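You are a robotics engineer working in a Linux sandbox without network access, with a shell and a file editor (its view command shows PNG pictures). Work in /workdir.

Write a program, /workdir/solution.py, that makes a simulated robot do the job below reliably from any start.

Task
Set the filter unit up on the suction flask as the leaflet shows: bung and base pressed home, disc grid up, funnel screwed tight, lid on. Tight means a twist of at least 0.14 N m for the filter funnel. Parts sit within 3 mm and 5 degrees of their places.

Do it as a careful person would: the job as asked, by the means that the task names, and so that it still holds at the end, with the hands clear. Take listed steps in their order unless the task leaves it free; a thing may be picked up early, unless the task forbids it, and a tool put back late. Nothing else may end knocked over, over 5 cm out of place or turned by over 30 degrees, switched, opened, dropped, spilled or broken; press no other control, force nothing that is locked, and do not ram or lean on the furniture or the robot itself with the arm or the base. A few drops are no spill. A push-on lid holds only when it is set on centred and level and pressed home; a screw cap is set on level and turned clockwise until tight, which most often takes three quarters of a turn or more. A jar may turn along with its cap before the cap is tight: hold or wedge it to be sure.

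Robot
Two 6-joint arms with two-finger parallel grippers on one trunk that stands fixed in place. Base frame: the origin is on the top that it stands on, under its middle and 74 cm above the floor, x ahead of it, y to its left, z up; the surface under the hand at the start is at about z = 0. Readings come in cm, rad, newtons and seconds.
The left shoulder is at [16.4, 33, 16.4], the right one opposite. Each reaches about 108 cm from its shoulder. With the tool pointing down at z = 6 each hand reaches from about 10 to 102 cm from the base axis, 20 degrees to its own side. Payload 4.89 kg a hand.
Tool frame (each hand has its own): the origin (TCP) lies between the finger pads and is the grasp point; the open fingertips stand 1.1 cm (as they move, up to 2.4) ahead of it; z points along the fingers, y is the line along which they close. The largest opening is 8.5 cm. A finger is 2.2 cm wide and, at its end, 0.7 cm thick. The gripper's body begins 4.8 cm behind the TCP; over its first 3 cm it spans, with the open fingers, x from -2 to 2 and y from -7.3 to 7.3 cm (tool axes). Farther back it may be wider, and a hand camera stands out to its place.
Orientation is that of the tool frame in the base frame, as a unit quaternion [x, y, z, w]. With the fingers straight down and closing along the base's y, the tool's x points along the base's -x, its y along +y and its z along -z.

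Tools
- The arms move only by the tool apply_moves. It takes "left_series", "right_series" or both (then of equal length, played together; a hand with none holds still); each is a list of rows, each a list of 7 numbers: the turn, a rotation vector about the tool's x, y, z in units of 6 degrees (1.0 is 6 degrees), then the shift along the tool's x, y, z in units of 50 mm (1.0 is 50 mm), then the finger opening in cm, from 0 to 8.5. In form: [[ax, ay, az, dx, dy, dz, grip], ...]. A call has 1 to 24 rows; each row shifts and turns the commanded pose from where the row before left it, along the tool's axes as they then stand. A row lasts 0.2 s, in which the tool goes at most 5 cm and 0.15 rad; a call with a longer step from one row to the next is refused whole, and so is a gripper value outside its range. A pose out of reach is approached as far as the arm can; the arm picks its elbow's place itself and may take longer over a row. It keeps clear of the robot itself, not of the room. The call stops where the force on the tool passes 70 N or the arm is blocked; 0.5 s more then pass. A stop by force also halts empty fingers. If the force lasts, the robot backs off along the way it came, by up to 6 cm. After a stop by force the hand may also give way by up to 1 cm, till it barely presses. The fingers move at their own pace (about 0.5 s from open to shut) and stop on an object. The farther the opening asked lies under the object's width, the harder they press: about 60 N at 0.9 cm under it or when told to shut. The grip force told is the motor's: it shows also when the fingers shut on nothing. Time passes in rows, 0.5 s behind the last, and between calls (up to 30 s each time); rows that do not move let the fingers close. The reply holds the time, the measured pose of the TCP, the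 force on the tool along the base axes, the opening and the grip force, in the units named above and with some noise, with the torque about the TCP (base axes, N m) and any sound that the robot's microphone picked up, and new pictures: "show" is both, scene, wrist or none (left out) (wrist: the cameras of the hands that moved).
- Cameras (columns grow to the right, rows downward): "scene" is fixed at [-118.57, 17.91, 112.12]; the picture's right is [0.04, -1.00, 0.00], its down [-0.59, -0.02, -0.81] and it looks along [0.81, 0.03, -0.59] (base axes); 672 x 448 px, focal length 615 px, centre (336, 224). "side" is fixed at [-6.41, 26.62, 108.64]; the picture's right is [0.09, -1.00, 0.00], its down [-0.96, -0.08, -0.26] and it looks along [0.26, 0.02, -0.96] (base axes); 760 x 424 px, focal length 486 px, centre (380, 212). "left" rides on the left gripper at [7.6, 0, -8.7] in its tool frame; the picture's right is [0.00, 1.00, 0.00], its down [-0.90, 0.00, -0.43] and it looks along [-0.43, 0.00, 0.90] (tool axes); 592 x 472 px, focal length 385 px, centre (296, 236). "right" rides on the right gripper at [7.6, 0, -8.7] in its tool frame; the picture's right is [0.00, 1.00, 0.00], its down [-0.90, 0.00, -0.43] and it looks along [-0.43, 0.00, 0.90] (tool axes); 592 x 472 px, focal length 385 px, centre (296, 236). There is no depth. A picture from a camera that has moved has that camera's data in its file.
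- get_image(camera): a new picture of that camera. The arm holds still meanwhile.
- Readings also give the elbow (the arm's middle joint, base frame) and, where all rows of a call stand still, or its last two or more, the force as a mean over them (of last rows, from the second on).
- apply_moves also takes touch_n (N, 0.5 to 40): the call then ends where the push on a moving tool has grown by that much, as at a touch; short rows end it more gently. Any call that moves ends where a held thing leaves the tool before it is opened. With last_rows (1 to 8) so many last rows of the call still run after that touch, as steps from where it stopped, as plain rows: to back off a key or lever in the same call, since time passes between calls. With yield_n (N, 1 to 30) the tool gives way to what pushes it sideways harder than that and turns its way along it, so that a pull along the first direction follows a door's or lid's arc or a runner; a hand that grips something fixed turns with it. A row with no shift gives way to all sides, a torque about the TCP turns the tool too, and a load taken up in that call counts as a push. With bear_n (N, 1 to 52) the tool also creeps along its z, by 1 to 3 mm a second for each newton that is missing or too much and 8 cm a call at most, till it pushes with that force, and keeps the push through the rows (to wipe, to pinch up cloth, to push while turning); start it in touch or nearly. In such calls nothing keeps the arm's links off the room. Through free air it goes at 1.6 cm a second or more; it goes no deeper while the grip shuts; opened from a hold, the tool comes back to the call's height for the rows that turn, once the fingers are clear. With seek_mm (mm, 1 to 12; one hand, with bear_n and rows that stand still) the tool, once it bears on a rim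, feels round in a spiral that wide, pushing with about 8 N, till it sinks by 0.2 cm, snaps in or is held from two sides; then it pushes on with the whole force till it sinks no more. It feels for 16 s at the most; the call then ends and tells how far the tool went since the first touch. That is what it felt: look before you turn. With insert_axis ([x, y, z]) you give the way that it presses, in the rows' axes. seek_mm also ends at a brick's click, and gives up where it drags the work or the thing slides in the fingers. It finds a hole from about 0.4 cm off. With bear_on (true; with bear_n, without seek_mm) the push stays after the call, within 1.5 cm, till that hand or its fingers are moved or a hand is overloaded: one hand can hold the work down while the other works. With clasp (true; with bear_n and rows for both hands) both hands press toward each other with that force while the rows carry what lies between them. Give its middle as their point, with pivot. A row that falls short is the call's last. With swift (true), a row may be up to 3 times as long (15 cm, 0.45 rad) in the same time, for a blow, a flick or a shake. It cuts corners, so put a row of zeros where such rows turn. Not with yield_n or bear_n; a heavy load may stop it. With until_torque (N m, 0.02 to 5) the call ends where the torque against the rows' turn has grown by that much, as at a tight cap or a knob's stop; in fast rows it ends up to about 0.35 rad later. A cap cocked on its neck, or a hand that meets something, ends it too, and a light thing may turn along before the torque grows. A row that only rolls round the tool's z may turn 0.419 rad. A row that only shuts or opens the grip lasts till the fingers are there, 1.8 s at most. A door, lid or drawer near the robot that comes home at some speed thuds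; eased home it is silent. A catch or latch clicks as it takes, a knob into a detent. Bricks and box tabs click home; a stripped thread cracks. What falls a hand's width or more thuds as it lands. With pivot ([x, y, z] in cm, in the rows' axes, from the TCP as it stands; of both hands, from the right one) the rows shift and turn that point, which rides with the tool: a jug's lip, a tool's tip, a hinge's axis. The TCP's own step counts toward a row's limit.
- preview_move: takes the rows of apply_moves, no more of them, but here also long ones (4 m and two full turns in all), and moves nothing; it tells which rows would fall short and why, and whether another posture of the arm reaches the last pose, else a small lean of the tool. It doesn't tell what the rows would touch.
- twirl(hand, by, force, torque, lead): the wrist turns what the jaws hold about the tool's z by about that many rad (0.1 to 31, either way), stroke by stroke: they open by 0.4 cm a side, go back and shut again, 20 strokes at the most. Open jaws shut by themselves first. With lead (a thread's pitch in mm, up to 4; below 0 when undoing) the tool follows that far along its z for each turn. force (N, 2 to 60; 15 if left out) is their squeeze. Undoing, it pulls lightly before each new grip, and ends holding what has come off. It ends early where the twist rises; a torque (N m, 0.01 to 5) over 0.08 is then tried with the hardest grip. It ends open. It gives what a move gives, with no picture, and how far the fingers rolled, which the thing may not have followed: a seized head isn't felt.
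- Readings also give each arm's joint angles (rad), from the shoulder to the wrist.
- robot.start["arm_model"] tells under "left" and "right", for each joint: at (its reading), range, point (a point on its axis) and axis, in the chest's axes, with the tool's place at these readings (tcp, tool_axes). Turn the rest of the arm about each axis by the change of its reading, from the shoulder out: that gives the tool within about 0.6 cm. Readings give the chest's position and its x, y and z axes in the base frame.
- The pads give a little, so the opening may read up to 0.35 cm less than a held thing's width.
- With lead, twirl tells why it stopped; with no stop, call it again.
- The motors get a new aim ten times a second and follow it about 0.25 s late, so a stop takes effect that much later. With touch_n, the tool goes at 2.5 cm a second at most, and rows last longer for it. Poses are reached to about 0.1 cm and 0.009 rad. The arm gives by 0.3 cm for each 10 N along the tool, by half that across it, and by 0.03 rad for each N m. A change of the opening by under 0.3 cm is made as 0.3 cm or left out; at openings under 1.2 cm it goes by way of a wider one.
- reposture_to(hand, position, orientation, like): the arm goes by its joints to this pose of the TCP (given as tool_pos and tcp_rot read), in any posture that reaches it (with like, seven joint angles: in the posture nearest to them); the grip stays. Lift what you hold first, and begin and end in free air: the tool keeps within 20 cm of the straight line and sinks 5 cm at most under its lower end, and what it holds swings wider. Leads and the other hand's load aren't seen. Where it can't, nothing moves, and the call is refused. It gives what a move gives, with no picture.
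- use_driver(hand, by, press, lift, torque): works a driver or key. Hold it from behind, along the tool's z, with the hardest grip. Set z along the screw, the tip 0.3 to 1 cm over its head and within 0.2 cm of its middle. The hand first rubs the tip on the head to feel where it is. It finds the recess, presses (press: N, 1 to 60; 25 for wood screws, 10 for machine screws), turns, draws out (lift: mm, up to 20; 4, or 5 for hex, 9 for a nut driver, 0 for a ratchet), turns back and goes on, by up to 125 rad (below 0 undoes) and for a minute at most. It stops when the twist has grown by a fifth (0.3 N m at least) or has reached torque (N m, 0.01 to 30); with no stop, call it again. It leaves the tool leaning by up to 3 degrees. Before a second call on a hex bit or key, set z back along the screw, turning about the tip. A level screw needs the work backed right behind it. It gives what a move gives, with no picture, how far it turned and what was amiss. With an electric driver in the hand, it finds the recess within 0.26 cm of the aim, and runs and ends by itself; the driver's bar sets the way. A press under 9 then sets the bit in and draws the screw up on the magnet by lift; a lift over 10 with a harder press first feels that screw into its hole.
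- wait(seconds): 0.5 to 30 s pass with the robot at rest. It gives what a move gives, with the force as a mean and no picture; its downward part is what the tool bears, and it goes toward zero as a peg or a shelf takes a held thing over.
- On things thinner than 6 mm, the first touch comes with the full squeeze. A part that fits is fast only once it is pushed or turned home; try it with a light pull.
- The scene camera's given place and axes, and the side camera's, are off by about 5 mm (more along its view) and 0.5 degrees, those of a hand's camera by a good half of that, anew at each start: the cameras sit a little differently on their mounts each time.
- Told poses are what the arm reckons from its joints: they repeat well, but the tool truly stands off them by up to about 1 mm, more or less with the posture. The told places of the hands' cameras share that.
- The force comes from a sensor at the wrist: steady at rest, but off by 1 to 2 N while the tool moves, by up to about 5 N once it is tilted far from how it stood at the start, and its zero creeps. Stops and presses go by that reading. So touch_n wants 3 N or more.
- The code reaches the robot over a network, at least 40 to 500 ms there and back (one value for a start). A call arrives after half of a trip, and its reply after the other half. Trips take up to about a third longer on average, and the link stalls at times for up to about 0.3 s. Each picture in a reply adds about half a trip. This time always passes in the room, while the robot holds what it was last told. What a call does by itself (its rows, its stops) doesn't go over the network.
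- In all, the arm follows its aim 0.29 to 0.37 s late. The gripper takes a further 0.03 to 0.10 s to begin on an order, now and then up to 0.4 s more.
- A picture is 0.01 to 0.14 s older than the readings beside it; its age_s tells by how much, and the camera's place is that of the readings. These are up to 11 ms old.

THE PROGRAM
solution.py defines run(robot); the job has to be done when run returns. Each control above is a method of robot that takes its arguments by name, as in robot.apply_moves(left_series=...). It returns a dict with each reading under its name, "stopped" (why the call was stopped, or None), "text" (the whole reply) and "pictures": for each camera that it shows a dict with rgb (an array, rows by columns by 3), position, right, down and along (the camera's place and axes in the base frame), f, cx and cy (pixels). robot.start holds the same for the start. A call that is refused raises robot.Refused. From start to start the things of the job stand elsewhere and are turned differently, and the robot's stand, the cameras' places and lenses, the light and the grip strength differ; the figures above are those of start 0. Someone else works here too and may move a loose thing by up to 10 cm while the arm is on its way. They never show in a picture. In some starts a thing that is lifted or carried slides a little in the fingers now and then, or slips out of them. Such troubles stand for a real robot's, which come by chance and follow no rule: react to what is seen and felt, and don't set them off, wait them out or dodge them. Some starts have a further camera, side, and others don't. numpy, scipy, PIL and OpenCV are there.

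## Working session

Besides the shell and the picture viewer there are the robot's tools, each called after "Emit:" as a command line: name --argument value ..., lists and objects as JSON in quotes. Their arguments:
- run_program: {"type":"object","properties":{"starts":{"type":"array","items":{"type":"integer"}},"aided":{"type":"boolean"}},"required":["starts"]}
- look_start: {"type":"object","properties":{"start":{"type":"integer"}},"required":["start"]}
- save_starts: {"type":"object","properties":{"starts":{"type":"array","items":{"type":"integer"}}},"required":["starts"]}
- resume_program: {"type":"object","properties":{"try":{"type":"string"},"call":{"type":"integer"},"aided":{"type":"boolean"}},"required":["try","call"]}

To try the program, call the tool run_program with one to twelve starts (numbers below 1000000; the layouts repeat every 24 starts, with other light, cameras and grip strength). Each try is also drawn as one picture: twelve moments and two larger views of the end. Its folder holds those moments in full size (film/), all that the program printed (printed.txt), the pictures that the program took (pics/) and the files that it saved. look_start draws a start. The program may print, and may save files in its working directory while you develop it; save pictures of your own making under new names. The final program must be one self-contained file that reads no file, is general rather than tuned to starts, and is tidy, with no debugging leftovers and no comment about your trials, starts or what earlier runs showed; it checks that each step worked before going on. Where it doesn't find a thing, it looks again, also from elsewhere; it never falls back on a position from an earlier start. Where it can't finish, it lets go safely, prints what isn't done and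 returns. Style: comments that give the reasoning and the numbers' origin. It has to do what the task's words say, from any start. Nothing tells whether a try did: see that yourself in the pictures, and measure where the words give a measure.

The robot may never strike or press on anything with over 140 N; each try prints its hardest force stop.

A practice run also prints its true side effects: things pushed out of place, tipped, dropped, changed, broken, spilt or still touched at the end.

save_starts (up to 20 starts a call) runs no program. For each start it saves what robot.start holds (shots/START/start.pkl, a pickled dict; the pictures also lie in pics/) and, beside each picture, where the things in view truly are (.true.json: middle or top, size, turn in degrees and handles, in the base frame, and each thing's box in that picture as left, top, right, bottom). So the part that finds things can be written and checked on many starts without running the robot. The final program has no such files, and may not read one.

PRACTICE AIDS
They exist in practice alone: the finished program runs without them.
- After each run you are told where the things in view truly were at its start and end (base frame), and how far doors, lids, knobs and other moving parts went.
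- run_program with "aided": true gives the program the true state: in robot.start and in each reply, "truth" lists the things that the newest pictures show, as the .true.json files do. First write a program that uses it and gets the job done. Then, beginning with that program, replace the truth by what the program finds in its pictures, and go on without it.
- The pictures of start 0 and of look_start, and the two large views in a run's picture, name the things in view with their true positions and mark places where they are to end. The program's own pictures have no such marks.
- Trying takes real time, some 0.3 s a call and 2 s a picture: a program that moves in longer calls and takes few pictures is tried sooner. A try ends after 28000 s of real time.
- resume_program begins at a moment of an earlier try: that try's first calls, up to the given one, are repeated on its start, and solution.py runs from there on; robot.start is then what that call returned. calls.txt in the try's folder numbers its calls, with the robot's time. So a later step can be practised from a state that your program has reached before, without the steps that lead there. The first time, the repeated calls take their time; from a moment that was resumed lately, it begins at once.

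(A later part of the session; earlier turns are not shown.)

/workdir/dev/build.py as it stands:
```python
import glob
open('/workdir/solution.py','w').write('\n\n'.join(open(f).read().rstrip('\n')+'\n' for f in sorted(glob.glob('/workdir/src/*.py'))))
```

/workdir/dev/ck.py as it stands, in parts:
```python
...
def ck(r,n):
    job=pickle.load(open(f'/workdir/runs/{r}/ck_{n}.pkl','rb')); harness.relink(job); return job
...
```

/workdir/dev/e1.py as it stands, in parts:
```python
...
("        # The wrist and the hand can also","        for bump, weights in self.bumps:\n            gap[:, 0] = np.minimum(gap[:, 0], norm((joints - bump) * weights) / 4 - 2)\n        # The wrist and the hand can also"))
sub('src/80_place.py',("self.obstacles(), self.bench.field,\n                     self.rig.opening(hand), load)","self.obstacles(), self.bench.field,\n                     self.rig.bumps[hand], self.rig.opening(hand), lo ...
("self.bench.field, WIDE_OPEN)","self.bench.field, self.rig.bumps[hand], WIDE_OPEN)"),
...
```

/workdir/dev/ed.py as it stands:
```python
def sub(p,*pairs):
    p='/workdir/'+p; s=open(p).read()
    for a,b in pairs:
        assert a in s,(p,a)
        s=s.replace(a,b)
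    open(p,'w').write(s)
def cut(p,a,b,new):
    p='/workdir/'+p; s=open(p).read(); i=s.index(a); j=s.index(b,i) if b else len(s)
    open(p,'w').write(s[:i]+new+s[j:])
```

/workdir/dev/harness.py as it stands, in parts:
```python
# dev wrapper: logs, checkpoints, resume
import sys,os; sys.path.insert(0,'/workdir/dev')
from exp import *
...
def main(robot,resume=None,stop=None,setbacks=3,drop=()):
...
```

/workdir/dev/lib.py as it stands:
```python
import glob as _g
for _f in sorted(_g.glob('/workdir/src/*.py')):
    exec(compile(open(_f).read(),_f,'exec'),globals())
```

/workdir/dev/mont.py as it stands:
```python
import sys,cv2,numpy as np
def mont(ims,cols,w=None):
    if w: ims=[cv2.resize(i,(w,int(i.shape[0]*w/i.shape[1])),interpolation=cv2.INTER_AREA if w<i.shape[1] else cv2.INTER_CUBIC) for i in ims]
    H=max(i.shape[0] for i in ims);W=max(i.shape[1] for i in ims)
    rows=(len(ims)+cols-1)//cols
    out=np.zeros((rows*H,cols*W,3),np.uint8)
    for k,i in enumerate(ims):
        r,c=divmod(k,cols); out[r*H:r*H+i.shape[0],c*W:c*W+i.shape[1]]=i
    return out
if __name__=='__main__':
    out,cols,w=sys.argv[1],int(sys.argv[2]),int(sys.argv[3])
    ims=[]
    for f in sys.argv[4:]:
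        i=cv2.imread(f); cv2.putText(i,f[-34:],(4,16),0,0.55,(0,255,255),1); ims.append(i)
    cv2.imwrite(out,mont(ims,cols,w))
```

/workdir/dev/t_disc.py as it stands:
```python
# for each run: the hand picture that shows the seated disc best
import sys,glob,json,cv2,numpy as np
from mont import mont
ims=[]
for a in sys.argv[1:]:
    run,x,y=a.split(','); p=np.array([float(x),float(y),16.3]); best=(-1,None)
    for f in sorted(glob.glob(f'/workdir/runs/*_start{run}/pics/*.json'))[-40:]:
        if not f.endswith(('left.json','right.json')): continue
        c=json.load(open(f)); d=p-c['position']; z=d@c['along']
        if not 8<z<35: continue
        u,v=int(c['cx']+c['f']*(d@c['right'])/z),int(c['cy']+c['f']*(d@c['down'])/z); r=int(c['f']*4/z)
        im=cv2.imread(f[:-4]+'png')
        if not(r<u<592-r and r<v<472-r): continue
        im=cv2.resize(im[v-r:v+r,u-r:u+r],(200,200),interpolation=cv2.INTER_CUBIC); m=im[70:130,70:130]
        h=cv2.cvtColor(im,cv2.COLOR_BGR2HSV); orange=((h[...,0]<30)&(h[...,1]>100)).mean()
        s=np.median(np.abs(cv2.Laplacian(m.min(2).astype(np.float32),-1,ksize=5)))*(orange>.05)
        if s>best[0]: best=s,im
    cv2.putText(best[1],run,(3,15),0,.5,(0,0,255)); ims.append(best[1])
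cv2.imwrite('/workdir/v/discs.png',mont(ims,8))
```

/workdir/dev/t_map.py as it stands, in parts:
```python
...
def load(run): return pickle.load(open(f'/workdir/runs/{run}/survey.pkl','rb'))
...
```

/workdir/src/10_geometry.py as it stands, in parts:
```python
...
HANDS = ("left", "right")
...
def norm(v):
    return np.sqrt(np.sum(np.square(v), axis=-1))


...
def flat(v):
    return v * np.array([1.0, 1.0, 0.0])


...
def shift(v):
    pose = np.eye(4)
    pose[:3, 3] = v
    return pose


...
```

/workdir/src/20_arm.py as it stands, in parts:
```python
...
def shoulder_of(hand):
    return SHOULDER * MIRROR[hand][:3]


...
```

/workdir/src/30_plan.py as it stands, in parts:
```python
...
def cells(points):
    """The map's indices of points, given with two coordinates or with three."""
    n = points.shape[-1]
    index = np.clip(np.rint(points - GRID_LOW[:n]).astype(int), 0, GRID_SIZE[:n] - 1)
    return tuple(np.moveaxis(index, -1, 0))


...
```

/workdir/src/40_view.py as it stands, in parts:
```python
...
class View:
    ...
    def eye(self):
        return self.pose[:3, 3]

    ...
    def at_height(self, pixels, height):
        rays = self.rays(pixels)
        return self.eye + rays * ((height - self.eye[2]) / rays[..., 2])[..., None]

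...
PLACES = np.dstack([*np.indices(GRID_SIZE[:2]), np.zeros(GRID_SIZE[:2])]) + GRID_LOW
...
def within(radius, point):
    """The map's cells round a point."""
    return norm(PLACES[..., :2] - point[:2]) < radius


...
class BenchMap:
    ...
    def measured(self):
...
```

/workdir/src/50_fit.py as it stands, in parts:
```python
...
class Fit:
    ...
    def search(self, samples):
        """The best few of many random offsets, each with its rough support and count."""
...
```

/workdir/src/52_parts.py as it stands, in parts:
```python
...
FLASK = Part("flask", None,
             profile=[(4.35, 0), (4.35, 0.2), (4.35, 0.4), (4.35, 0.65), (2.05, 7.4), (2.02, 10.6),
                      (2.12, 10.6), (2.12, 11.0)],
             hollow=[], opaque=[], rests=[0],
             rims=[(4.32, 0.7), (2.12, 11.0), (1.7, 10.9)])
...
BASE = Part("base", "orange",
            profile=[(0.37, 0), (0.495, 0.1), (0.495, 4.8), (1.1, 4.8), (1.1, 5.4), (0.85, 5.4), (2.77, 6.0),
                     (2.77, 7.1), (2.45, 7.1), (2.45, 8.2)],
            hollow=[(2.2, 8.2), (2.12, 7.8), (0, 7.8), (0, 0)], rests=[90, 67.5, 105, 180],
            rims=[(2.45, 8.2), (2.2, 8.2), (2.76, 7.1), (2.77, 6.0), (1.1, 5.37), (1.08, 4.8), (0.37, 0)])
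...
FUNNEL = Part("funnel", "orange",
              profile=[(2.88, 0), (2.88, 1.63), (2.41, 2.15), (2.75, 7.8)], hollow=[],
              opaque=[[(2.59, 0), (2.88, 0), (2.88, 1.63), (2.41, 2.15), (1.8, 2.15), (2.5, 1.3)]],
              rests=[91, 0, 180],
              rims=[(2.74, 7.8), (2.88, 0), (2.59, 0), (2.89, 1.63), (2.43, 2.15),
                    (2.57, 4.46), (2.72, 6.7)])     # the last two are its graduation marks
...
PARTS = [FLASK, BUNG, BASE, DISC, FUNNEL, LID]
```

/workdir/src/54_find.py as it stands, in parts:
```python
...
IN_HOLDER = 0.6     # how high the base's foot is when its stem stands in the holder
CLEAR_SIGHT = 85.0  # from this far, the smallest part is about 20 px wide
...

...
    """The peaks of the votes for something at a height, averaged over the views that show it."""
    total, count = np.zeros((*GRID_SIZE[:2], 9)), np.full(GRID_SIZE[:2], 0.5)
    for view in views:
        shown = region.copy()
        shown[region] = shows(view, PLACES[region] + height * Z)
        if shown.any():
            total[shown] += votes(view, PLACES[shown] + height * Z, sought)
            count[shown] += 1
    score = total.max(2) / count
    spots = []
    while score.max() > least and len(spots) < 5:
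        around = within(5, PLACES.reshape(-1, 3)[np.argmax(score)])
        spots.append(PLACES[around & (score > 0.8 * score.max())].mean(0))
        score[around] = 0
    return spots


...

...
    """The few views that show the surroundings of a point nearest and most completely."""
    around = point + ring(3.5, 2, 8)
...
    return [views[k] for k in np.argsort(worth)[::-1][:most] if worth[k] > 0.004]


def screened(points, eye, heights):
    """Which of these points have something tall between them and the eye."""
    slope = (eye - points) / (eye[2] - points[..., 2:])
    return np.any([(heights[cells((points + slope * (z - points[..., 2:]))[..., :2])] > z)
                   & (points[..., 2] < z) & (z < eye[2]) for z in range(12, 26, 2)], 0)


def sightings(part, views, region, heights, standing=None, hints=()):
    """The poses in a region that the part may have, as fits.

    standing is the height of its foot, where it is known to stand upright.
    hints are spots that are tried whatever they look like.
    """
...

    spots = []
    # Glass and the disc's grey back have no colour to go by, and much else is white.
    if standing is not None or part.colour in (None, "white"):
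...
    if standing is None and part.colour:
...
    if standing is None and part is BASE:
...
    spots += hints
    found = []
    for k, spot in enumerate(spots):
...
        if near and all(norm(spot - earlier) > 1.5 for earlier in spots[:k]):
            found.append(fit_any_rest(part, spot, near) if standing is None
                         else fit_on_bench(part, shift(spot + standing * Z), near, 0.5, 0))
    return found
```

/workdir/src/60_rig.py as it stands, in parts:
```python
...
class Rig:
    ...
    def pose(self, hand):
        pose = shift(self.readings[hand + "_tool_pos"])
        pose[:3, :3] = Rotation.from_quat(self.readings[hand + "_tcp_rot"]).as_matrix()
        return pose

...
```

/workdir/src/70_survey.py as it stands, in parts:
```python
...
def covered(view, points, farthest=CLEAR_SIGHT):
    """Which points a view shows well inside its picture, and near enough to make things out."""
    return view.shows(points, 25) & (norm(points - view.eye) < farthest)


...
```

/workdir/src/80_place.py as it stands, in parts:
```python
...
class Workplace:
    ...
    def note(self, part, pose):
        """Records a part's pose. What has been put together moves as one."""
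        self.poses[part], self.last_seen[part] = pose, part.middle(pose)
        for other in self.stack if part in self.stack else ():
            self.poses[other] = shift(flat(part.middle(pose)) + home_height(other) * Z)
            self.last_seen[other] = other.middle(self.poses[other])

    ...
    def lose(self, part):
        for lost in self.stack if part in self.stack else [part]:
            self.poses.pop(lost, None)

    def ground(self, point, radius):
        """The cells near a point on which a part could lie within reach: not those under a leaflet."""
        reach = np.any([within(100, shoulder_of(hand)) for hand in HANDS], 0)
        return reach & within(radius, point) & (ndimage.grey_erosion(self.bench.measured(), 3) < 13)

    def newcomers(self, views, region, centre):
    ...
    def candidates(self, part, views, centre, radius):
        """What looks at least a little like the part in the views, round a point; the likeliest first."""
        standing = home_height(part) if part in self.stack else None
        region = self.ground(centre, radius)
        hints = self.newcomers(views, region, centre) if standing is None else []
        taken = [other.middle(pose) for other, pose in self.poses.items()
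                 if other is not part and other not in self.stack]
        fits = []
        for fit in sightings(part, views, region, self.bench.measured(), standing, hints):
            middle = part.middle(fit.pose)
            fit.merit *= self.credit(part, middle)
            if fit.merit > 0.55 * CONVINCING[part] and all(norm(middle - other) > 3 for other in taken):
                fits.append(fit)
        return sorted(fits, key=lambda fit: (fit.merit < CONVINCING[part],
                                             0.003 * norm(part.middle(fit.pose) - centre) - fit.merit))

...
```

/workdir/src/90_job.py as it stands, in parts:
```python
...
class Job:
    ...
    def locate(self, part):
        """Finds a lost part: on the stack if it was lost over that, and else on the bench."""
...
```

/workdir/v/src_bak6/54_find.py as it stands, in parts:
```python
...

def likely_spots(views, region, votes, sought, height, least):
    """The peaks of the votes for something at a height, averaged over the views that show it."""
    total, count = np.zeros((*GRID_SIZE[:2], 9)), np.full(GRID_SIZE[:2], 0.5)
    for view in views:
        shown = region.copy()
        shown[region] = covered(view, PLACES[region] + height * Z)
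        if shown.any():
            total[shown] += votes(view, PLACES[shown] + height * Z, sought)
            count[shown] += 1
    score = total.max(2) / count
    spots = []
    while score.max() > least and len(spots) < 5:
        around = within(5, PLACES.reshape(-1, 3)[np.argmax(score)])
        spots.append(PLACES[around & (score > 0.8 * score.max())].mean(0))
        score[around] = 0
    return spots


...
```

View /workdir/v/l10.png

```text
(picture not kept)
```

```bash
cd /workdir && python3 - <<'E'
import sys; sys.path.insert(0,'dev')
from ed import sub,cut
sub('src/54_find.py',
('''def likely_spots(views, region, votes, sought, height, least, farthest=CLEAR_SIGHT):''','''def likely_spots(views, shows, region, votes, sought, height, least):'''),
('''covered(view, PLACES[region] + height * Z, farthest)''','''shows(view, PLACES[region] + height * Z)'''),
('''def best_views(views, point, heights, most, farthest):''','''def best_views(views, shows, point, most):'''),
('''    worth = [np.mean(covered(view, around, farthest) & ~screened(around, view.eye, heights)) ** 2
             / norm(view.eye - point) for view in views]''','''    worth = [np.mean(shows(view, around)) ** 2 / norm(view.eye - point) for view in views]'''),
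('''    spots, farthest = [], CLEAR_SIGHT + 20 * (part is FLASK)      # that is twice as large as the others
''','''    def shows(view, points):
        # The flask is by far the largest part, and can be made out from farther off.
        return covered(view, points, CLEAR_SIGHT + 20 * (part is FLASK)) & ~screened(points, view.eye, heights)

    spots = []
'''),
('''likely_spots(views, region,''','''likely_spots(views, shows, region,'''),
('''0.08, farthest)''','''0.08)'''),
('''best_views(views, spot + (standing or 0.0) * Z, heights, 4, farthest)''','''best_views(views, shows, spot + (standing or 0.0) * Z, 4)'''))
E
sed -n '/^def sightings/,$p' src/54_find.py; cd dev; cat > t_rec.py <<'E'
from ck import *
import lib,glob,re,sys
from multiprocessing import Pool
def one(r):
    cks=sorted(int(re.search(r'ck_(\d+)',f)[1]) for f in glob.glob(f'/workdir/runs/{r}/ck_*'))
    if len(cks)<2 or cks[0]: return None
    try: job=ck(r,cks[1])
    except Exception: return None
    pl=job.place; H=pl.bench.measured()
    n=sorted(int(re.search(r'sv_(\d+)',f)[1]) for f in glob.glob(f'/workdir/runs/{r}/sv_*'))[1]
    V,F,T=pickle.load(open(f'/workdir/runs/{r}/sv_{n}.pkl','rb'))
    focus=F[0].at_height(F[0].centre,8.); reg=pl.ground(focus,75); out=np.ones((2,6),int); m=(0,0)
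    for j,part in enumerate(PARTS):
        if NAMES[part.name] not in T: continue
        p=flat(np.array(T[NAMES[part.name]]['centre']))
        for k in (0,1):
            shows=(lambda v,P:covered(v,P,85+20*(part is FLASK))&~screened(P,v.eye,H)) if k else covered
            S=[]
            if part.colour in(None,'white'): S+=likely_spots(V,shows,reg,outline_votes,part.solid,0.,.08)
            if part.colour: S+=likely_spots(V,shows,reg,colour_votes,part.colour,min(part.height,3.5),.2)
            if part is BASE: S+=likely_spots(V,shows,reg,colour_votes,part.colour,IN_HOLDER+7.5,.6)
            out[k,j]=any(norm(s-p)<(3.5 if part in(BASE,FUNNEL) else 1.6) for s in S)
        if part is FLASK:
            fs=sightings(FLASK,V,reg,H,0.); m=[max([f.merit for f in fs if (norm(flat(f.pose[:3,3])-p)<1.5)==t],default=0) for t in(1,0)]
    return r,out,m
if __name__=='__main__':
    R=[f.split('/')[-1] for f in sorted(glob.glob('/workdir/runs/0[67]?_start*'))]
    with Pool(2) as P: I=[x for x in P.map(one,R,1) if x]
    print(len(I),[p.name for p in PARTS]); print(sum(o for _,o,_ in I))
    for r,o,m in I:
        if not o.all() or m[0]<.28 or m[1]>.18: print(r,*o,np.array(m))
E
time python3 t_rec.py
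```

```text
def sightings(part, views, region, heights, standing=None, hints=()):
    """The poses in a region that the part may have, as fits.

    standing is the height of its foot, where it is known to stand upright.
    hints are spots that are tried whatever they look like.
    """
    def shows(view, points):
        # The flask is by far the largest part, and can be made out from farther off.
        return covered(view, points, CLEAR_SIGHT + 20 * (part is FLASK)) & ~screened(points, view.eye, heights)

    spots = []
    # Glass and the disc's grey back have no colour to go by, and much else is white.
    if standing is not None or part.colour in (None, "white"):
        spots += likely_spots(views, shows, region, outline_votes, part.solid, standing or 0.0, 0.08)
    if standing is None and part.colour:
        spots += likely_spots(views, shows, region, colour_votes, part.colour, min(part.height, 3.5), 0.2)
    if standing is None and part is BASE:
        spots += likely_spots(views, shows, region, colour_votes, part.colour, IN_HOLDER + 7.5, 0.6)
    spots += hints
    found = []
    for k, spot in enumerate(spots):
        near = best_views(views, shows, spot + (standing or 0.0) * Z, 4)
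        if near and all(norm(spot - earlier) > 1.5 for earlier in spots[:k]):
            found.append(fit_any_rest(part, spot, near) if standing is None
                         else fit_on_bench(part, shift(spot + standing * Z), near, 0.5, 0))
    return found
Still running in the background as job /tmp/bash_jobs.1000/03ee5401d9e0 (pid 21212).
```

```bash
ps aux | grep t_rec | head; free -m; tail -5 /tmp/bash_jobs.1000/03ee5401d9e0/stderr
```

```text
agent    21447  0.0  0.0   4320  2640 ?        S    10:20   0:00 grep t_rec
               total        used        free      shared  buff/cache   available
Mem:            3984         830        2575          13         862        3154
Swap:              0           0           0
```

```bash
tail -n +27 /tmp/bash_jobs.1000/03ee5401d9e0/stdout
```

```text
74 ['flask', 'bung', 'base', 'disc', 'funnel', 'lid']
[[71 71 74 74 74 74]
 [74 71 74 74 74 74]]
062_start131 [1 1 1 1 1 1] [1 1 1 1 1 1] [0.53 0.19]
065_start138 [1 1 1 1 1 1] [1 1 1 1 1 1] [0.43 0.19]
070_start146 [1 1 1 1 1 1] [1 1 1 1 1 1] [0.22 0.11]
070_start153 [1 1 1 1 1 1] [1 1 1 1 1 1] [0.5  0.19]
072_start172 [1 1 1 1 1 1] [1 1 1 1 1 1] [0.41 0.18]
076_start1018 [0 0 1 1 1 1] [1 0 1 1 1 1] [0.25 0.04]
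079_start1018 [0 0 1 1 1 1] [1 0 1 1 1 1] [0.21 0.03]
079_start146 [1 1 1 1 1 1] [1 1 1 1 1 1] [0.24 0.1 ]
079_start600010 [0 0 1 1 1 1] [1 0 1 1 1 1] [0.43 0.09]
```

```bash
cd /workdir && python3 - <<'E'
import sys; sys.path.insert(0,'dev')
from ed import sub,cut
cut('src/54_find.py','def screened(','def sightings(','''def screened(points, eye, heights, beyond=0.0):
    """Which of these points have something tall between them and the eye, at least beyond cm off."""
    slope, levels = (eye - points) / (eye[2] - points[..., 2:]), range(12, 26, 2)
    lowest = points[..., 2] + beyond / (norm(slope[..., :2]) + 1e-6)
    return np.any([(heights[cells((points + slope * (z - points[..., 2:]))[..., :2])] > z)
                   & (lowest < z) & (z < eye[2]) for z in levels], 0)


''')
sub('src/54_find.py',
('''    slope, levels = (eye - points) / (eye[2] - points[..., 2:]), range(12, 26, 2)
''','''    slope = (eye - points) / (eye[2] - points[..., 2:])
'''),('for z in levels]','for z in range(12, 26, 2)]'),
('''        # The flask is by far the largest part, and can be made out from farther off.
        return covered(view, points, CLEAR_SIGHT + 20 * (part is FLASK)) & ~screened(points, view.eye, heights)
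''','''        # The large flask can be made out from farther off. A stack may be on the map, but does not hide itself.
        return (covered(view, points, CLEAR_SIGHT + 20 * (part is FLASK))
                & ~screened(points, view.eye, heights, 0.0 if standing is None else 6.0))
'''))
E
cat > solution.py <<'E'
import sys; sys.path.insert(0,'/workdir/dev')
import harness
from harness import *
def go(job):
    pl=job.place; p=pl.last_seen[FLASK].copy()
    pl.note(FLASK,shift(flat(p)+[6,-5,0])); pl.lose(FLASK)
    c=pl.candidates
    def cand(part,views,centre,radius):
        i,j=cells(p[:2]); print(part.name,len(views),'ground',pl.ground(centre,radius)[i-1:i+2,j-1:j+2].sum(),'H',pl.bench.measured()[i,j-5:j+6])
        F=c(part,views,centre,radius); print([(round(f.merit,2),f.pose[:2,3].round(1),len(f.views)) for f in F]); return F
    pl.candidates=cand
    try: job.locate(FLASK); print('found',pl.last_seen[FLASK],p)
    except Setback as e: print(repr(e))
def run(robot):
    Job.run=go
    r,n=open('/workdir/dev/at.txt').read().split()
    harness.main(robot,resume=(r,int(n)))
E
echo "079_start2434 323" > dev/at.txt
```

```text
(no output)
```

Emit:
resume_program --try "079_start2434" --call 323 --aided true

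```text
start 2434: the program ran to its end; ended at 764 s after 23 calls; force stops 0; side effects: none; picture: runs/080_start2434/film.png
truly, at the start (base frame, cm): suction flask middle [33.8, -25.5, 5.5], turned 101.0 degrees; filter disc middle [18.9, -46.8, 0.5], turned -43.0 degrees; funnel lid middle [39.4, -56.1, 1.3], turned -169.0 degrees; silicone bung middle [12.3, -30.8, 1.4], turned -78.0 degrees; filter base middle [22.0, -13.0, 2.8], turned -52.0 degrees; filter funnel middle [25.7, -34.9, 2.8], turned 15.0 degrees; filter leaflet middle [46.7, -7.5, 13.3], turned -36.0 degrees
truly, at the end (base frame, cm): suction flask middle [34.4, -25.1, 5.5], turned 91.0 degrees; filter disc middle [34.4, -25.3, 15.9], turned -138.0 degrees; funnel lid middle [39.4, -56.1, 1.3], turned -169.0 degrees; silicone bung middle [34.4, -25.3, 11.1], turned -34.0 degrees; filter base middle [34.4, -25.3, 11.7], turned 114.0 degrees; filter funnel middle [34.4, -25.3, 18.7], turned -100.0 degrees
flask 3 ground 3 H [ 0.  0. 17. 17. 17. 17. 17.  9.  9.  9.  9.]
[(0.42, array([ 34.4, -25.2]), 2)]
found [ 34.36 -25.24   5.5 ] [ 34.04 -25.31   5.5 ]
stack 5 calls 346 real 40 cpu 9 MB 244
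```

```bash
cd /workdir && echo "076_start1015 204" > dev/at.txt
```

```text
(no output)
```

Emit:
resume_program --try "076_start1015" --call 204 --aided true

```text
start 1015: the program ran to its end; ended at 402 s after 23 calls; force stops 0; side effects: none; picture: runs/081_start1015/film.png
truly, at the start (base frame, cm): suction flask middle [37.5, -35.9, 5.5], turned 121.0 degrees; filter disc middle [71.3, -41.8, 0.5], turned 89.0 degrees; funnel lid middle [51.9, -15.2, 1.3], turned 151.0 degrees; silicone bung middle [57.7, -23.2, 1.4], turned -166.0 degrees; filter base middle [55.9, -52.0, 2.8], turned -108.0 degrees; filter funnel middle [41.9, -49.4, 2.8], turned 24.0 degrees; filter leaflet middle [30.6, -69.0, 13.3], turned 133.0 degrees; green oxygen sensor middle [23.6, -8.1, 4.3], turned 135.0 degrees; blue acidity sensor middle [21.1, -5.5, 4.3], turned 135.0 degrees; yellow turbidity sensor middle [18.5, -3.0, 4.3], turned 135.0 degrees; stem holder middle [68.2, -54.1, 1.8], turned 135.0 degrees; red conductivity sensor middle [16.0, -0.4, 4.3], turned 135.0 degrees; wiper shaft middle [13.4, 2.1, 5.5], turned 135.0 degrees; sensor holder middle [17.0, -1.4, 2.5], turned 135.0 degrees
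truly, at the end (base frame, cm): suction flask middle [40.8, -38.0, 5.5], turned 121.0 degrees; filter disc middle [40.9, -38.2, 15.9], turned 29.0 degrees; funnel lid middle [51.9, -15.2, 1.3], turned 151.0 degrees; silicone bung middle [40.9, -38.2, 11.1], turned -135.0 degrees; filter base middle [40.9, -38.2, 11.7], turned -104.0 degrees; filter funnel middle [41.9, -49.4, 2.8], turned 24.0 degrees; stem holder middle [68.2, -54.1, 1.8], turned 135.0 degrees; green oxygen sensor middle [23.6, -8.1, 4.3], turned 135.0 degrees; filter leaflet middle [30.6, -69.0, 13.3], turned 133.0 degrees; blue acidity sensor middle [21.1, -5.5, 4.3], turned 135.0 degrees
flask 2 ground 4 H [ 4.  4. 16. 17. 17. 17. 17. 17.  0.  0.  0.]
[(0.17, array([ 41.4, -37.4]), 2)]
flask 2 ground 4 H [ 4.  4. 16. 17. 17. 17. 17. 17.  0.  0.  0.]
[(0.27, array([ 40.8, -38.1]), 2)]
found [ 40.79 -38.12   5.5 ] [ 40.83 -38.13   5.5 ]
stack 4 calls 227 real 41 cpu 9 MB 246
```

```bash
cd /workdir && grep -n "\.ground(" src/*.py; python3 - <<'E'
import sys; sys.path.insert(0,'dev')
from ed import sub,cut
sub('src/80_place.py',
('''    def ground(self, point, radius):
        """The cells near a point on which a part could lie within reach: not those under a leaflet."""
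        reach = np.any([within(100, shoulder_of(hand)) for hand in HANDS], 0)
        return reach & within(radius, point) & (ndimage.grey_erosion(self.bench.measured(), 3) < 13)
''','''    def ground(self, part, point, radius):
        """The cells near a point on which a part could lie within reach: not those under a leaflet."""
        reach = np.any([within(100, shoulder_of(hand)) for hand in HANDS], 0)
        width = 9 if part in self.stack else 3      # the stack is tall itself, but narrower than this
        return reach & within(radius, point) & (ndimage.grey_erosion(self.bench.measured(), width) < 13)
'''),
('self.ground(centre, radius)','self.ground(part, centre, radius)'))
E
sed -i 's/pl.ground(centre,radius)/pl.ground(part,centre,radius)/' solution.py; sed -i 's/pl.ground(focus,75)/pl.ground(FLASK,focus,75)/' dev/t_far3.py
```

```text
src/80_place.py:205:        region = self.ground(centre, radius)
```

Emit:
resume_program --try "076_start1015" --call 204 --aided true

```text
start 1015: the program ran to its end; ended at 412 s after 29 calls; force stops 0; side effects: none; picture: runs/082_start1015/film.png
truly, at the start (base frame, cm): suction flask middle [37.5, -35.9, 5.5], turned 121.0 degrees; filter disc middle [71.3, -41.8, 0.5], turned 89.0 degrees; funnel lid middle [51.9, -15.2, 1.3], turned 151.0 degrees; silicone bung middle [57.7, -23.2, 1.4], turned -166.0 degrees; filter base middle [55.9, -52.0, 2.8], turned -108.0 degrees; filter funnel middle [41.9, -49.4, 2.8], turned 24.0 degrees; filter leaflet middle [30.6, -69.0, 13.3], turned 133.0 degrees; green oxygen sensor middle [23.6, -8.1, 4.3], turned 135.0 degrees; blue acidity sensor middle [21.1, -5.5, 4.3], turned 135.0 degrees; yellow turbidity sensor middle [18.5, -3.0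, 4.3], turned 135.0 degrees; stem holder middle [68.2, -54.1, 1.8], turned 135.0 degrees; red conductivity sensor middle [16.0, -0.4, 4.3], turned 135.0 degrees; wiper shaft middle [13.4, 2.1, 5.5], turned 135.0 degrees; sensor holder middle [17.0, -1.4, 2.5], turned 135.0 degrees
truly, at the end (base frame, cm): suction flask middle [40.8, -38.0, 5.5], turned 121.0 degrees; filter disc middle [40.9, -38.2, 15.9], turned 29.0 degrees; funnel lid middle [51.9, -15.2, 1.3], turned 151.0 degrees; silicone bung middle [40.9, -38.2, 11.1], turned -135.0 degrees; filter base middle [40.9, -38.2, 11.7], turned -104.0 degrees; filter funnel middle [41.9, -49.4, 2.8], turned 24.0 degrees; stem holder middle [68.2, -54.1, 1.8], turned 135.0 degrees; filter leaflet middle [30.6, -69.0, 13.3], turned 133.0 degrees; green oxygen sensor middle [23.6, -8.1, 4.3], turned 135.0 degrees
flask 3 ground 9 H [ 4.  4. 16. 16. 17. 17. 17. 17. 17.  0.  0.]
[(0.17, array([ 41. , -37.7]), 3)]
flask 2 ground 9 H [ 4.  4. 16. 16. 17. 17. 17. 17. 17.  0.  0.]
[(0.36, array([ 40.9, -38.1]), 2)]
found [ 40.85 -38.1    5.5 ] [ 40.83 -38.13   5.5 ]
stack 4 calls 233 real 47 cpu 11 MB 229
```

```bash
cd /workdir && cp solution.py dev/lose_stack.py && cp v/solution_073.py solution.py && cd dev && python3 t_far3.py 2>/dev/null; python3 - <<'E'
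import pickle,numpy as np
np.set_printoptions(precision=2,suppress=True,linewidth=170)
I=pickle.load(open('/tmp/far3.pkl','rb')); A=np.nan_to_num(np.array([i[2:] for i in I],float)); T=A[:,0]>0; x=A[:,1]
print(len(set(i[:2] for i in I)),T.sum(),np.sort(x[T])[:10],np.sort(x[~T])[::-1][:10])
for i in I:
    if (i[2] and i[3]<.25) or (not i[2] and i[3]>.195): print(i[0],i[1],i[2],np.array(i[3:]))
E
```

```text
[((4.35, 0.65), (2.05, 7.4)), ((2.05, 7.4), (2.02, 10.6)), ((2.12, 10.6), (2.12, 11.0))] 40
159 155 [0.11 0.15 0.16 0.21 0.22 0.22 0.24 0.25 0.25 0.25] [0.21 0.19 0.19 0.19 0.19 0.19 0.19 0.18 0.18 0.17]
070_start146 50 True [  0.11   0.38   4.     2.3    0.82   0.88   0.92 591.  ]
070_start146 102 True [  0.22   0.36   4.     2.28   0.81   0.89   0.93 634.  ]
071_start158 48 False [  0.21   0.28   3.    25.23   0.67   0.73   0.76 508.  ]
076_start1018 49 True [  0.16   0.35   1.    16.07   0.78   0.85   0.93 170.  ]
076_start1018 101 True [  0.25   0.39   2.    16.32   0.72   0.9    0.91 340.  ]
076_start1018 241 True [  0.25   0.51   1.    15.99   0.93   0.93   0.95 170.  ]
079_start1018 101 True [  0.21   0.33   2.    16.1    0.79   0.86   0.93 340.  ]
079_start1018 385 True [  0.22   0.36   3.    16.35   0.16   0.19   0.24 482.  ]
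079_start146 50 True [  0.15   0.45   3.     2.35   0.83   0.91   0.93 421.  ]
079_start146 103 True [  0.24   0.39   4.     2.54   0.83   0.93   0.94 551.  ]
```

```bash
cd /workdir && python3 dev/build.py && cp solution.py v/solution_083.py && awk 'length>120' solution.py | wc -l && diff v/solution_073.py solution.py | grep -c '^[<>]' && python3 -c "
import solution"
```

```text
0
65
```

Emit:
run_program --starts '[3000,3001,3002,3003,3004,3005,3006,3010]'

```text
start 3000: the program ran to its end; ended at 710 s after 362 calls; force stops 0; side effects: none; picture: runs/083_start3000/film.png
truly, at the start (base frame, cm): suction flask middle [23.6, 10.6, 5.5], turned 142.0 degrees; filter disc middle [3.7, -13.1, 0.5], turned 114.0 degrees; funnel lid middle [6.6, 10.3, 1.3], turned -42.0 degrees; silicone bung middle [-7.3, 11.2, 1.4], turned -85.0 degrees; filter base middle [11.2, 25.2, 2.8], turned 159.0 degrees; filter funnel middle [16.0, 1.0, 2.8], turned -71.0 degrees; filter leaflet middle [36.9, -7.1, 13.3], turned -145.0 degrees; scrap tray middle [55.9, 61.5, 1.4], turned -135.0 degrees; stem holder middle [25.8, 25.8, 1.8], turned -135.0 degrees; new plate middle [53.7, 79.2, 0.5], turned -135.0 degrees
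truly, at the end (base frame, cm): suction flask middle [23.9, 10.9, 5.5], turned 113.0 degrees; filter disc middle [24.0, 10.6, 15.9], turned -15.0 degrees; funnel lid middle [24.0, 10.7, 23.3], turned -11.0 degrees; silicone bung middle [24.0, 10.6, 11.1], turned -60.0 degrees; filter base middle [24.0, 10.6, 11.7], turned -10.0 degrees; filter funnel middle [24.0, 10.6, 18.7], turned 34.0 degrees
The filter unit is set up.

start 3001: the program ran to its end; ended at 773 s after 384 calls; force stops 0; side effects: none; picture: runs/083_start3001/film.png
truly, at the start (base frame, cm): suction flask middle [26.1, 20.6, 5.5], turned -11.0 degrees; filter disc middle [36.3, 42.4, 0.5], turned 43.0 degrees; funnel lid middle [13.6, 10.9, 1.3], turned -54.0 degrees; silicone bung middle [22.3, 1.2, 1.4], turned 24.0 degrees; filter base middle [11.5, 20.7, 2.8], turned -24.0 degrees; filter funnel middle [36.6, 24.6, 2.8], turned 80.0 degrees; filter leaflet middle [58.9, 25.9, 13.3], turned -98.0 degrees; green oxygen sensor middle [24.0, -12.6, 4.3], turned -90.0 degrees; stem holder middle [25.0, 51.5, 1.8], turned -90.0 degrees; sensor holder middle [24.0, -22.0, 2.5], turned -90.0 degrees
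truly, at the end (base frame, cm): suction flask middle [26.8, 20.5, 5.5], turned -26.0 degrees; filter disc middle [26.7, 20.6, 15.9], turned -89.0 degrees; funnel lid middle [26.7, 20.6, 23.3], turned -18.0 degrees; silicone bung middle [26.6, 20.6, 11.1], turned 29.0 degrees; filter base middle [26.6, 20.6, 11.7], turned -89.0 degrees; filter funnel middle [26.6, 20.6, 18.7], turned -71.0 degrees
Trouble with the disc: it slipped out of the fingers.
Trouble with the funnel: it has swung round in the fingers.
The filter unit is set up.

start 3002: the program ran to its end; ended at 740 s after 370 calls; force stops 0; side effects: none; picture: runs/083_start3002/film.png
truly, at the start (base frame, cm): suction flask middle [24.7, -33.2, 5.5], turned 147.0 degrees; filter disc middle [42.6, -35.7, 0.5], turned 37.0 degrees; funnel lid middle [53.1, -32.6, 1.3], turned 41.0 degrees; silicone bung middle [20.3, -20.6, 1.4], turned -45.0 degrees; filter base middle [34.1, -15.5, 2.8], turned 6.0 degrees; filter funnel middle [35.5, -58.4, 2.8], turned -15.0 degrees; filter leaflet middle [52.8, -4.3, 13.3], turned -53.0 degrees; green oxygen sensor middle [57.7, -59.1, 4.3], turned -45.0 degrees; blue acidity sensor middle [60.3, -61.6, 4.3], turned -45.0 degrees; yellow turbidity sensor middle [62.8, -64.2, 4.3], turned -45.0 degrees; red conductivity sensor middle [65.4, -66.7, 4.3], turned -45.0 degrees; sensor holder middle [64.4, -65.7, 2.5], turned -45.0 degrees
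truly, at the end (base frame, cm): suction flask middle [23.5, -36.4, 5.5], turned 110.0 degrees; filter disc middle [23.6, -36.6, 15.9], turned 98.0 degrees; funnel lid middle [23.6, -36.6, 23.3], turned -135.0 degrees; silicone bung middle [23.6, -36.6, 11.1], turned 6.0 degrees; filter base middle [23.6, -36.6, 11.7], turned 26.0 degrees; filter funnel middle [23.6, -36.6, 18.7], turned -136.0 degrees
The filter unit is set up.

start 3003: the program ran to its end; ended at 869 s after 410 calls; force stops 0; side effects: none; picture: runs/083_start3003/film.png
truly, at the start (base frame, cm): suction flask middle [69.9, -37.9, 5.5], turned -39.0 degrees; filter disc middle [39.2, -41.0, 0.5], turned 97.0 degrees; funnel lid middle [15.1, -24.3, 1.3], turned 51.0 degrees; silicone bung middle [45.7, -35.4, 1.4], turned -127.0 degrees; filter base middle [54.9, -24.1, 2.8], turned 128.0 degrees; filter funnel middle [32.3, -29.3, 2.8], turned -99.0 degrees; filter leaflet middle [32.8, -63.1, 13.3], turned 133.0 degrees; stem holder middle [61.2, -47.0, 1.8], turned 135.0 degrees
truly, at the end (base frame, cm): suction flask middle [70.2, -38.3, 5.5], turned -55.0 degrees; filter disc middle [70.1, -38.1, 15.9], turned 72.0 degrees; funnel lid middle [70.1, -38.2, 23.3], turned 135.0 degrees; silicone bung middle [70.1, -38.1, 11.1], turned -140.0 degrees; filter base middle [70.1, -38.1, 11.7], turned -122.0 degrees; filter funnel middle [70.1, -38.1, 18.7], turned -55.0 degrees
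Trouble with the disc: it slipped out of the fingers.
The filter unit is set up.

start 3004: the program ran to its end; ended at 567 s after 292 calls; force stops 0; side effects: none; picture: runs/083_start3004/film.png
truly, at the start (base frame, cm): suction flask middle [69.6, 62.3, 5.5], turned -127.0 degrees; filter disc middle [52.0, 51.8, 0.5], turned 40.0 degrees; funnel lid middle [65.7, 28.3, 1.3], turned -75.0 degrees; silicone bung middle [63.7, 44.4, 1.4], turned -69.0 degrees; filter base middle [55.4, 17.6, 2.8], turned -116.0 degrees; filter funnel middle [37.8, 38.8, 2.8], turned -20.0 degrees; filter leaflet middle [38.3, 69.3, 13.3], turned 41.0 degrees
truly, at the end (base frame, cm): suction flask middle [70.3, 62.5, 5.5], turned -152.0 degrees; filter disc middle [70.5, 62.6, 15.9], turned 21.0 degrees; funnel lid middle [70.6, 62.6, 23.3], turned -60.0 degrees; silicone bung middle [70.5, 62.6, 11.1], turned -84.0 degrees; filter base middle [70.5, 62.6, 11.7], turned -124.0 degrees; filter funnel middle [70.5, 62.6, 18.7], turned 54.0 degrees
The filter unit is set up.

start 3005: the program ran to its end; ended at 578 s after 296 calls; force stops 0; side effects: none; picture: runs/083_start3005/film.png
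truly, at the start (base frame, cm): suction flask middle [51.9, -53.0, 5.5], turned -25.0 degrees; filter disc middle [66.7, -26.6, 0.5], turned 110.0 degrees; funnel lid middle [26.0, -25.4, 1.3], turned -165.0 degrees; silicone bung middle [41.1, -21.3, 1.4], turned -152.0 degrees; filter base middle [58.1, -39.1, 2.8], turned 55.0 degrees; filter funnel middle [32.3, -34.6, 2.8], turned 44.0 degrees; filter leaflet middle [32.7, -60.5, 13.3], turned 132.0 degrees; green oxygen sensor middle [23.6, -8.1, 4.3], turned 135.0 degrees; stem holder middle [68.2, -54.1, 1.8], turned 135.0 degrees; blue acidity sensor middle [21.1, -5.5, 4.3], turned 135.0 degrees; yellow turbidity sensor middle [18.5, -3.0, 4.3], turned 135.0 degrees; red conductivity sensor middle [16.0, -0.4, 4.3], turned 135.0 degrees; sensor holder middle [17.0, -1.4, 2.5], turned 135.0 degrees; wiper shaft middle [13.4, 2.1, 5.5], turned 135.0 degrees; wiper brush middle [10.1, 5.4, 4.0], turned 135.0 degrees
truly, at the end (base frame, cm): suction flask middle [51.6, -53.1, 5.5], turned -56.0 degrees; filter disc middle [51.5, -52.9, 15.9], turned 37.0 degrees; funnel lid middle [51.4, -52.8, 23.3], turned -45.0 degrees; silicone bung middle [51.5, -52.9, 11.1], turned -40.0 degrees; filter base middle [51.5, -52.9, 11.7], turned -1.0 degrees; filter funnel middle [51.5, -52.9, 18.7], turned -104.0 degrees
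The filter unit is set up.

start 3006: the program ran to its end; ended at 711 s after 303 calls; force stops 0; side effects: none; picture: runs/083_start3006/film.png
truly, at the start (base frame, cm): suction flask middle [50.8, -24.7, 5.5], turned -121.0 degrees; filter disc middle [58.3, -46.6, 0.5], turned 161.0 degrees; funnel lid middle [42.7, -37.9, 1.3], turned 84.0 degrees; silicone bung middle [38.6, -18.6, 1.4], turned 143.0 degrees; filter base middle [60.3, -33.1, 2.8], turned -140.0 degrees; filter funnel middle [47.0, -12.5, 2.8], turned -32.0 degrees; filter leaflet middle [38.3, -70.0, 13.3], turned 129.0 degrees; stem holder middle [68.2, -54.1, 1.8], turned 135.0 degrees; green oxygen sensor middle [23.6, -8.1, 4.3], turned 135.0 degrees
truly, at the end (base frame, cm): suction flask middle [51.2, -24.6, 5.5], turned -175.0 degrees; filter disc middle [51.4, -24.6, 15.9], turned 77.0 degrees; funnel lid middle [51.3, -24.6, 23.3], turned 114.0 degrees; silicone bung middle [51.4, -24.6, 11.1], turned 82.0 degrees; filter base middle [51.4, -24.6, 11.7], turned -25.0 degrees; filter funnel middle [51.4, -24.6, 18.7], turned -131.0 degrees
The filter unit is set up.

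start 3010: the program ran to its end; ended at 970 s after 495 calls; force stops 0; side effects: none; picture: runs/083_start3010/film.png
truly, at the start (base frame, cm): suction flask middle [33.8, -25.5, 5.5], turned 101.0 degrees; filter disc middle [18.9, -46.8, 0.5], turned -43.0 degrees; funnel lid middle [39.4, -56.1, 1.3], turned -169.0 degrees; silicone bung middle [12.3, -30.8, 1.4], turned -78.0 degrees; filter base middle [22.0, -13.0, 2.8], turned -52.0 degrees; filter funnel middle [25.7, -34.9, 2.8], turned 15.0 degrees
truly, at the end (base frame, cm): suction flask middle [34.2, -25.2, 5.5], turned 86.0 degrees; filter disc middle [34.1, -25.4, 15.9], turned -145.0 degrees; funnel lid middle [34.2, -25.4, 23.3], turned -129.0 degrees; silicone bung middle [34.1, -25.4, 11.1], turned -65.0 degrees; filter base middle [34.1, -25.4, 11.7], turned 111.0 degrees; filter funnel middle [34.1, -25.4, 18.7], turned 66.0 degrees
The filter unit is set up.
```

```bash
cd /workdir && cmp solution.py v/solution_083.py; cd dev; python3 t_disc.py 3000,24.0,10.6 3001,26.7,20.6 3002,23.6,-36.6 3003,70.1,-38.1 3004,70.5,62.6 3005,51.5,-52.9 3006,51.4,-24.6 3010,34.1,-25.4; cp ../v/discs.png ../v/discs_083.png
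```

```text
(no output)
```

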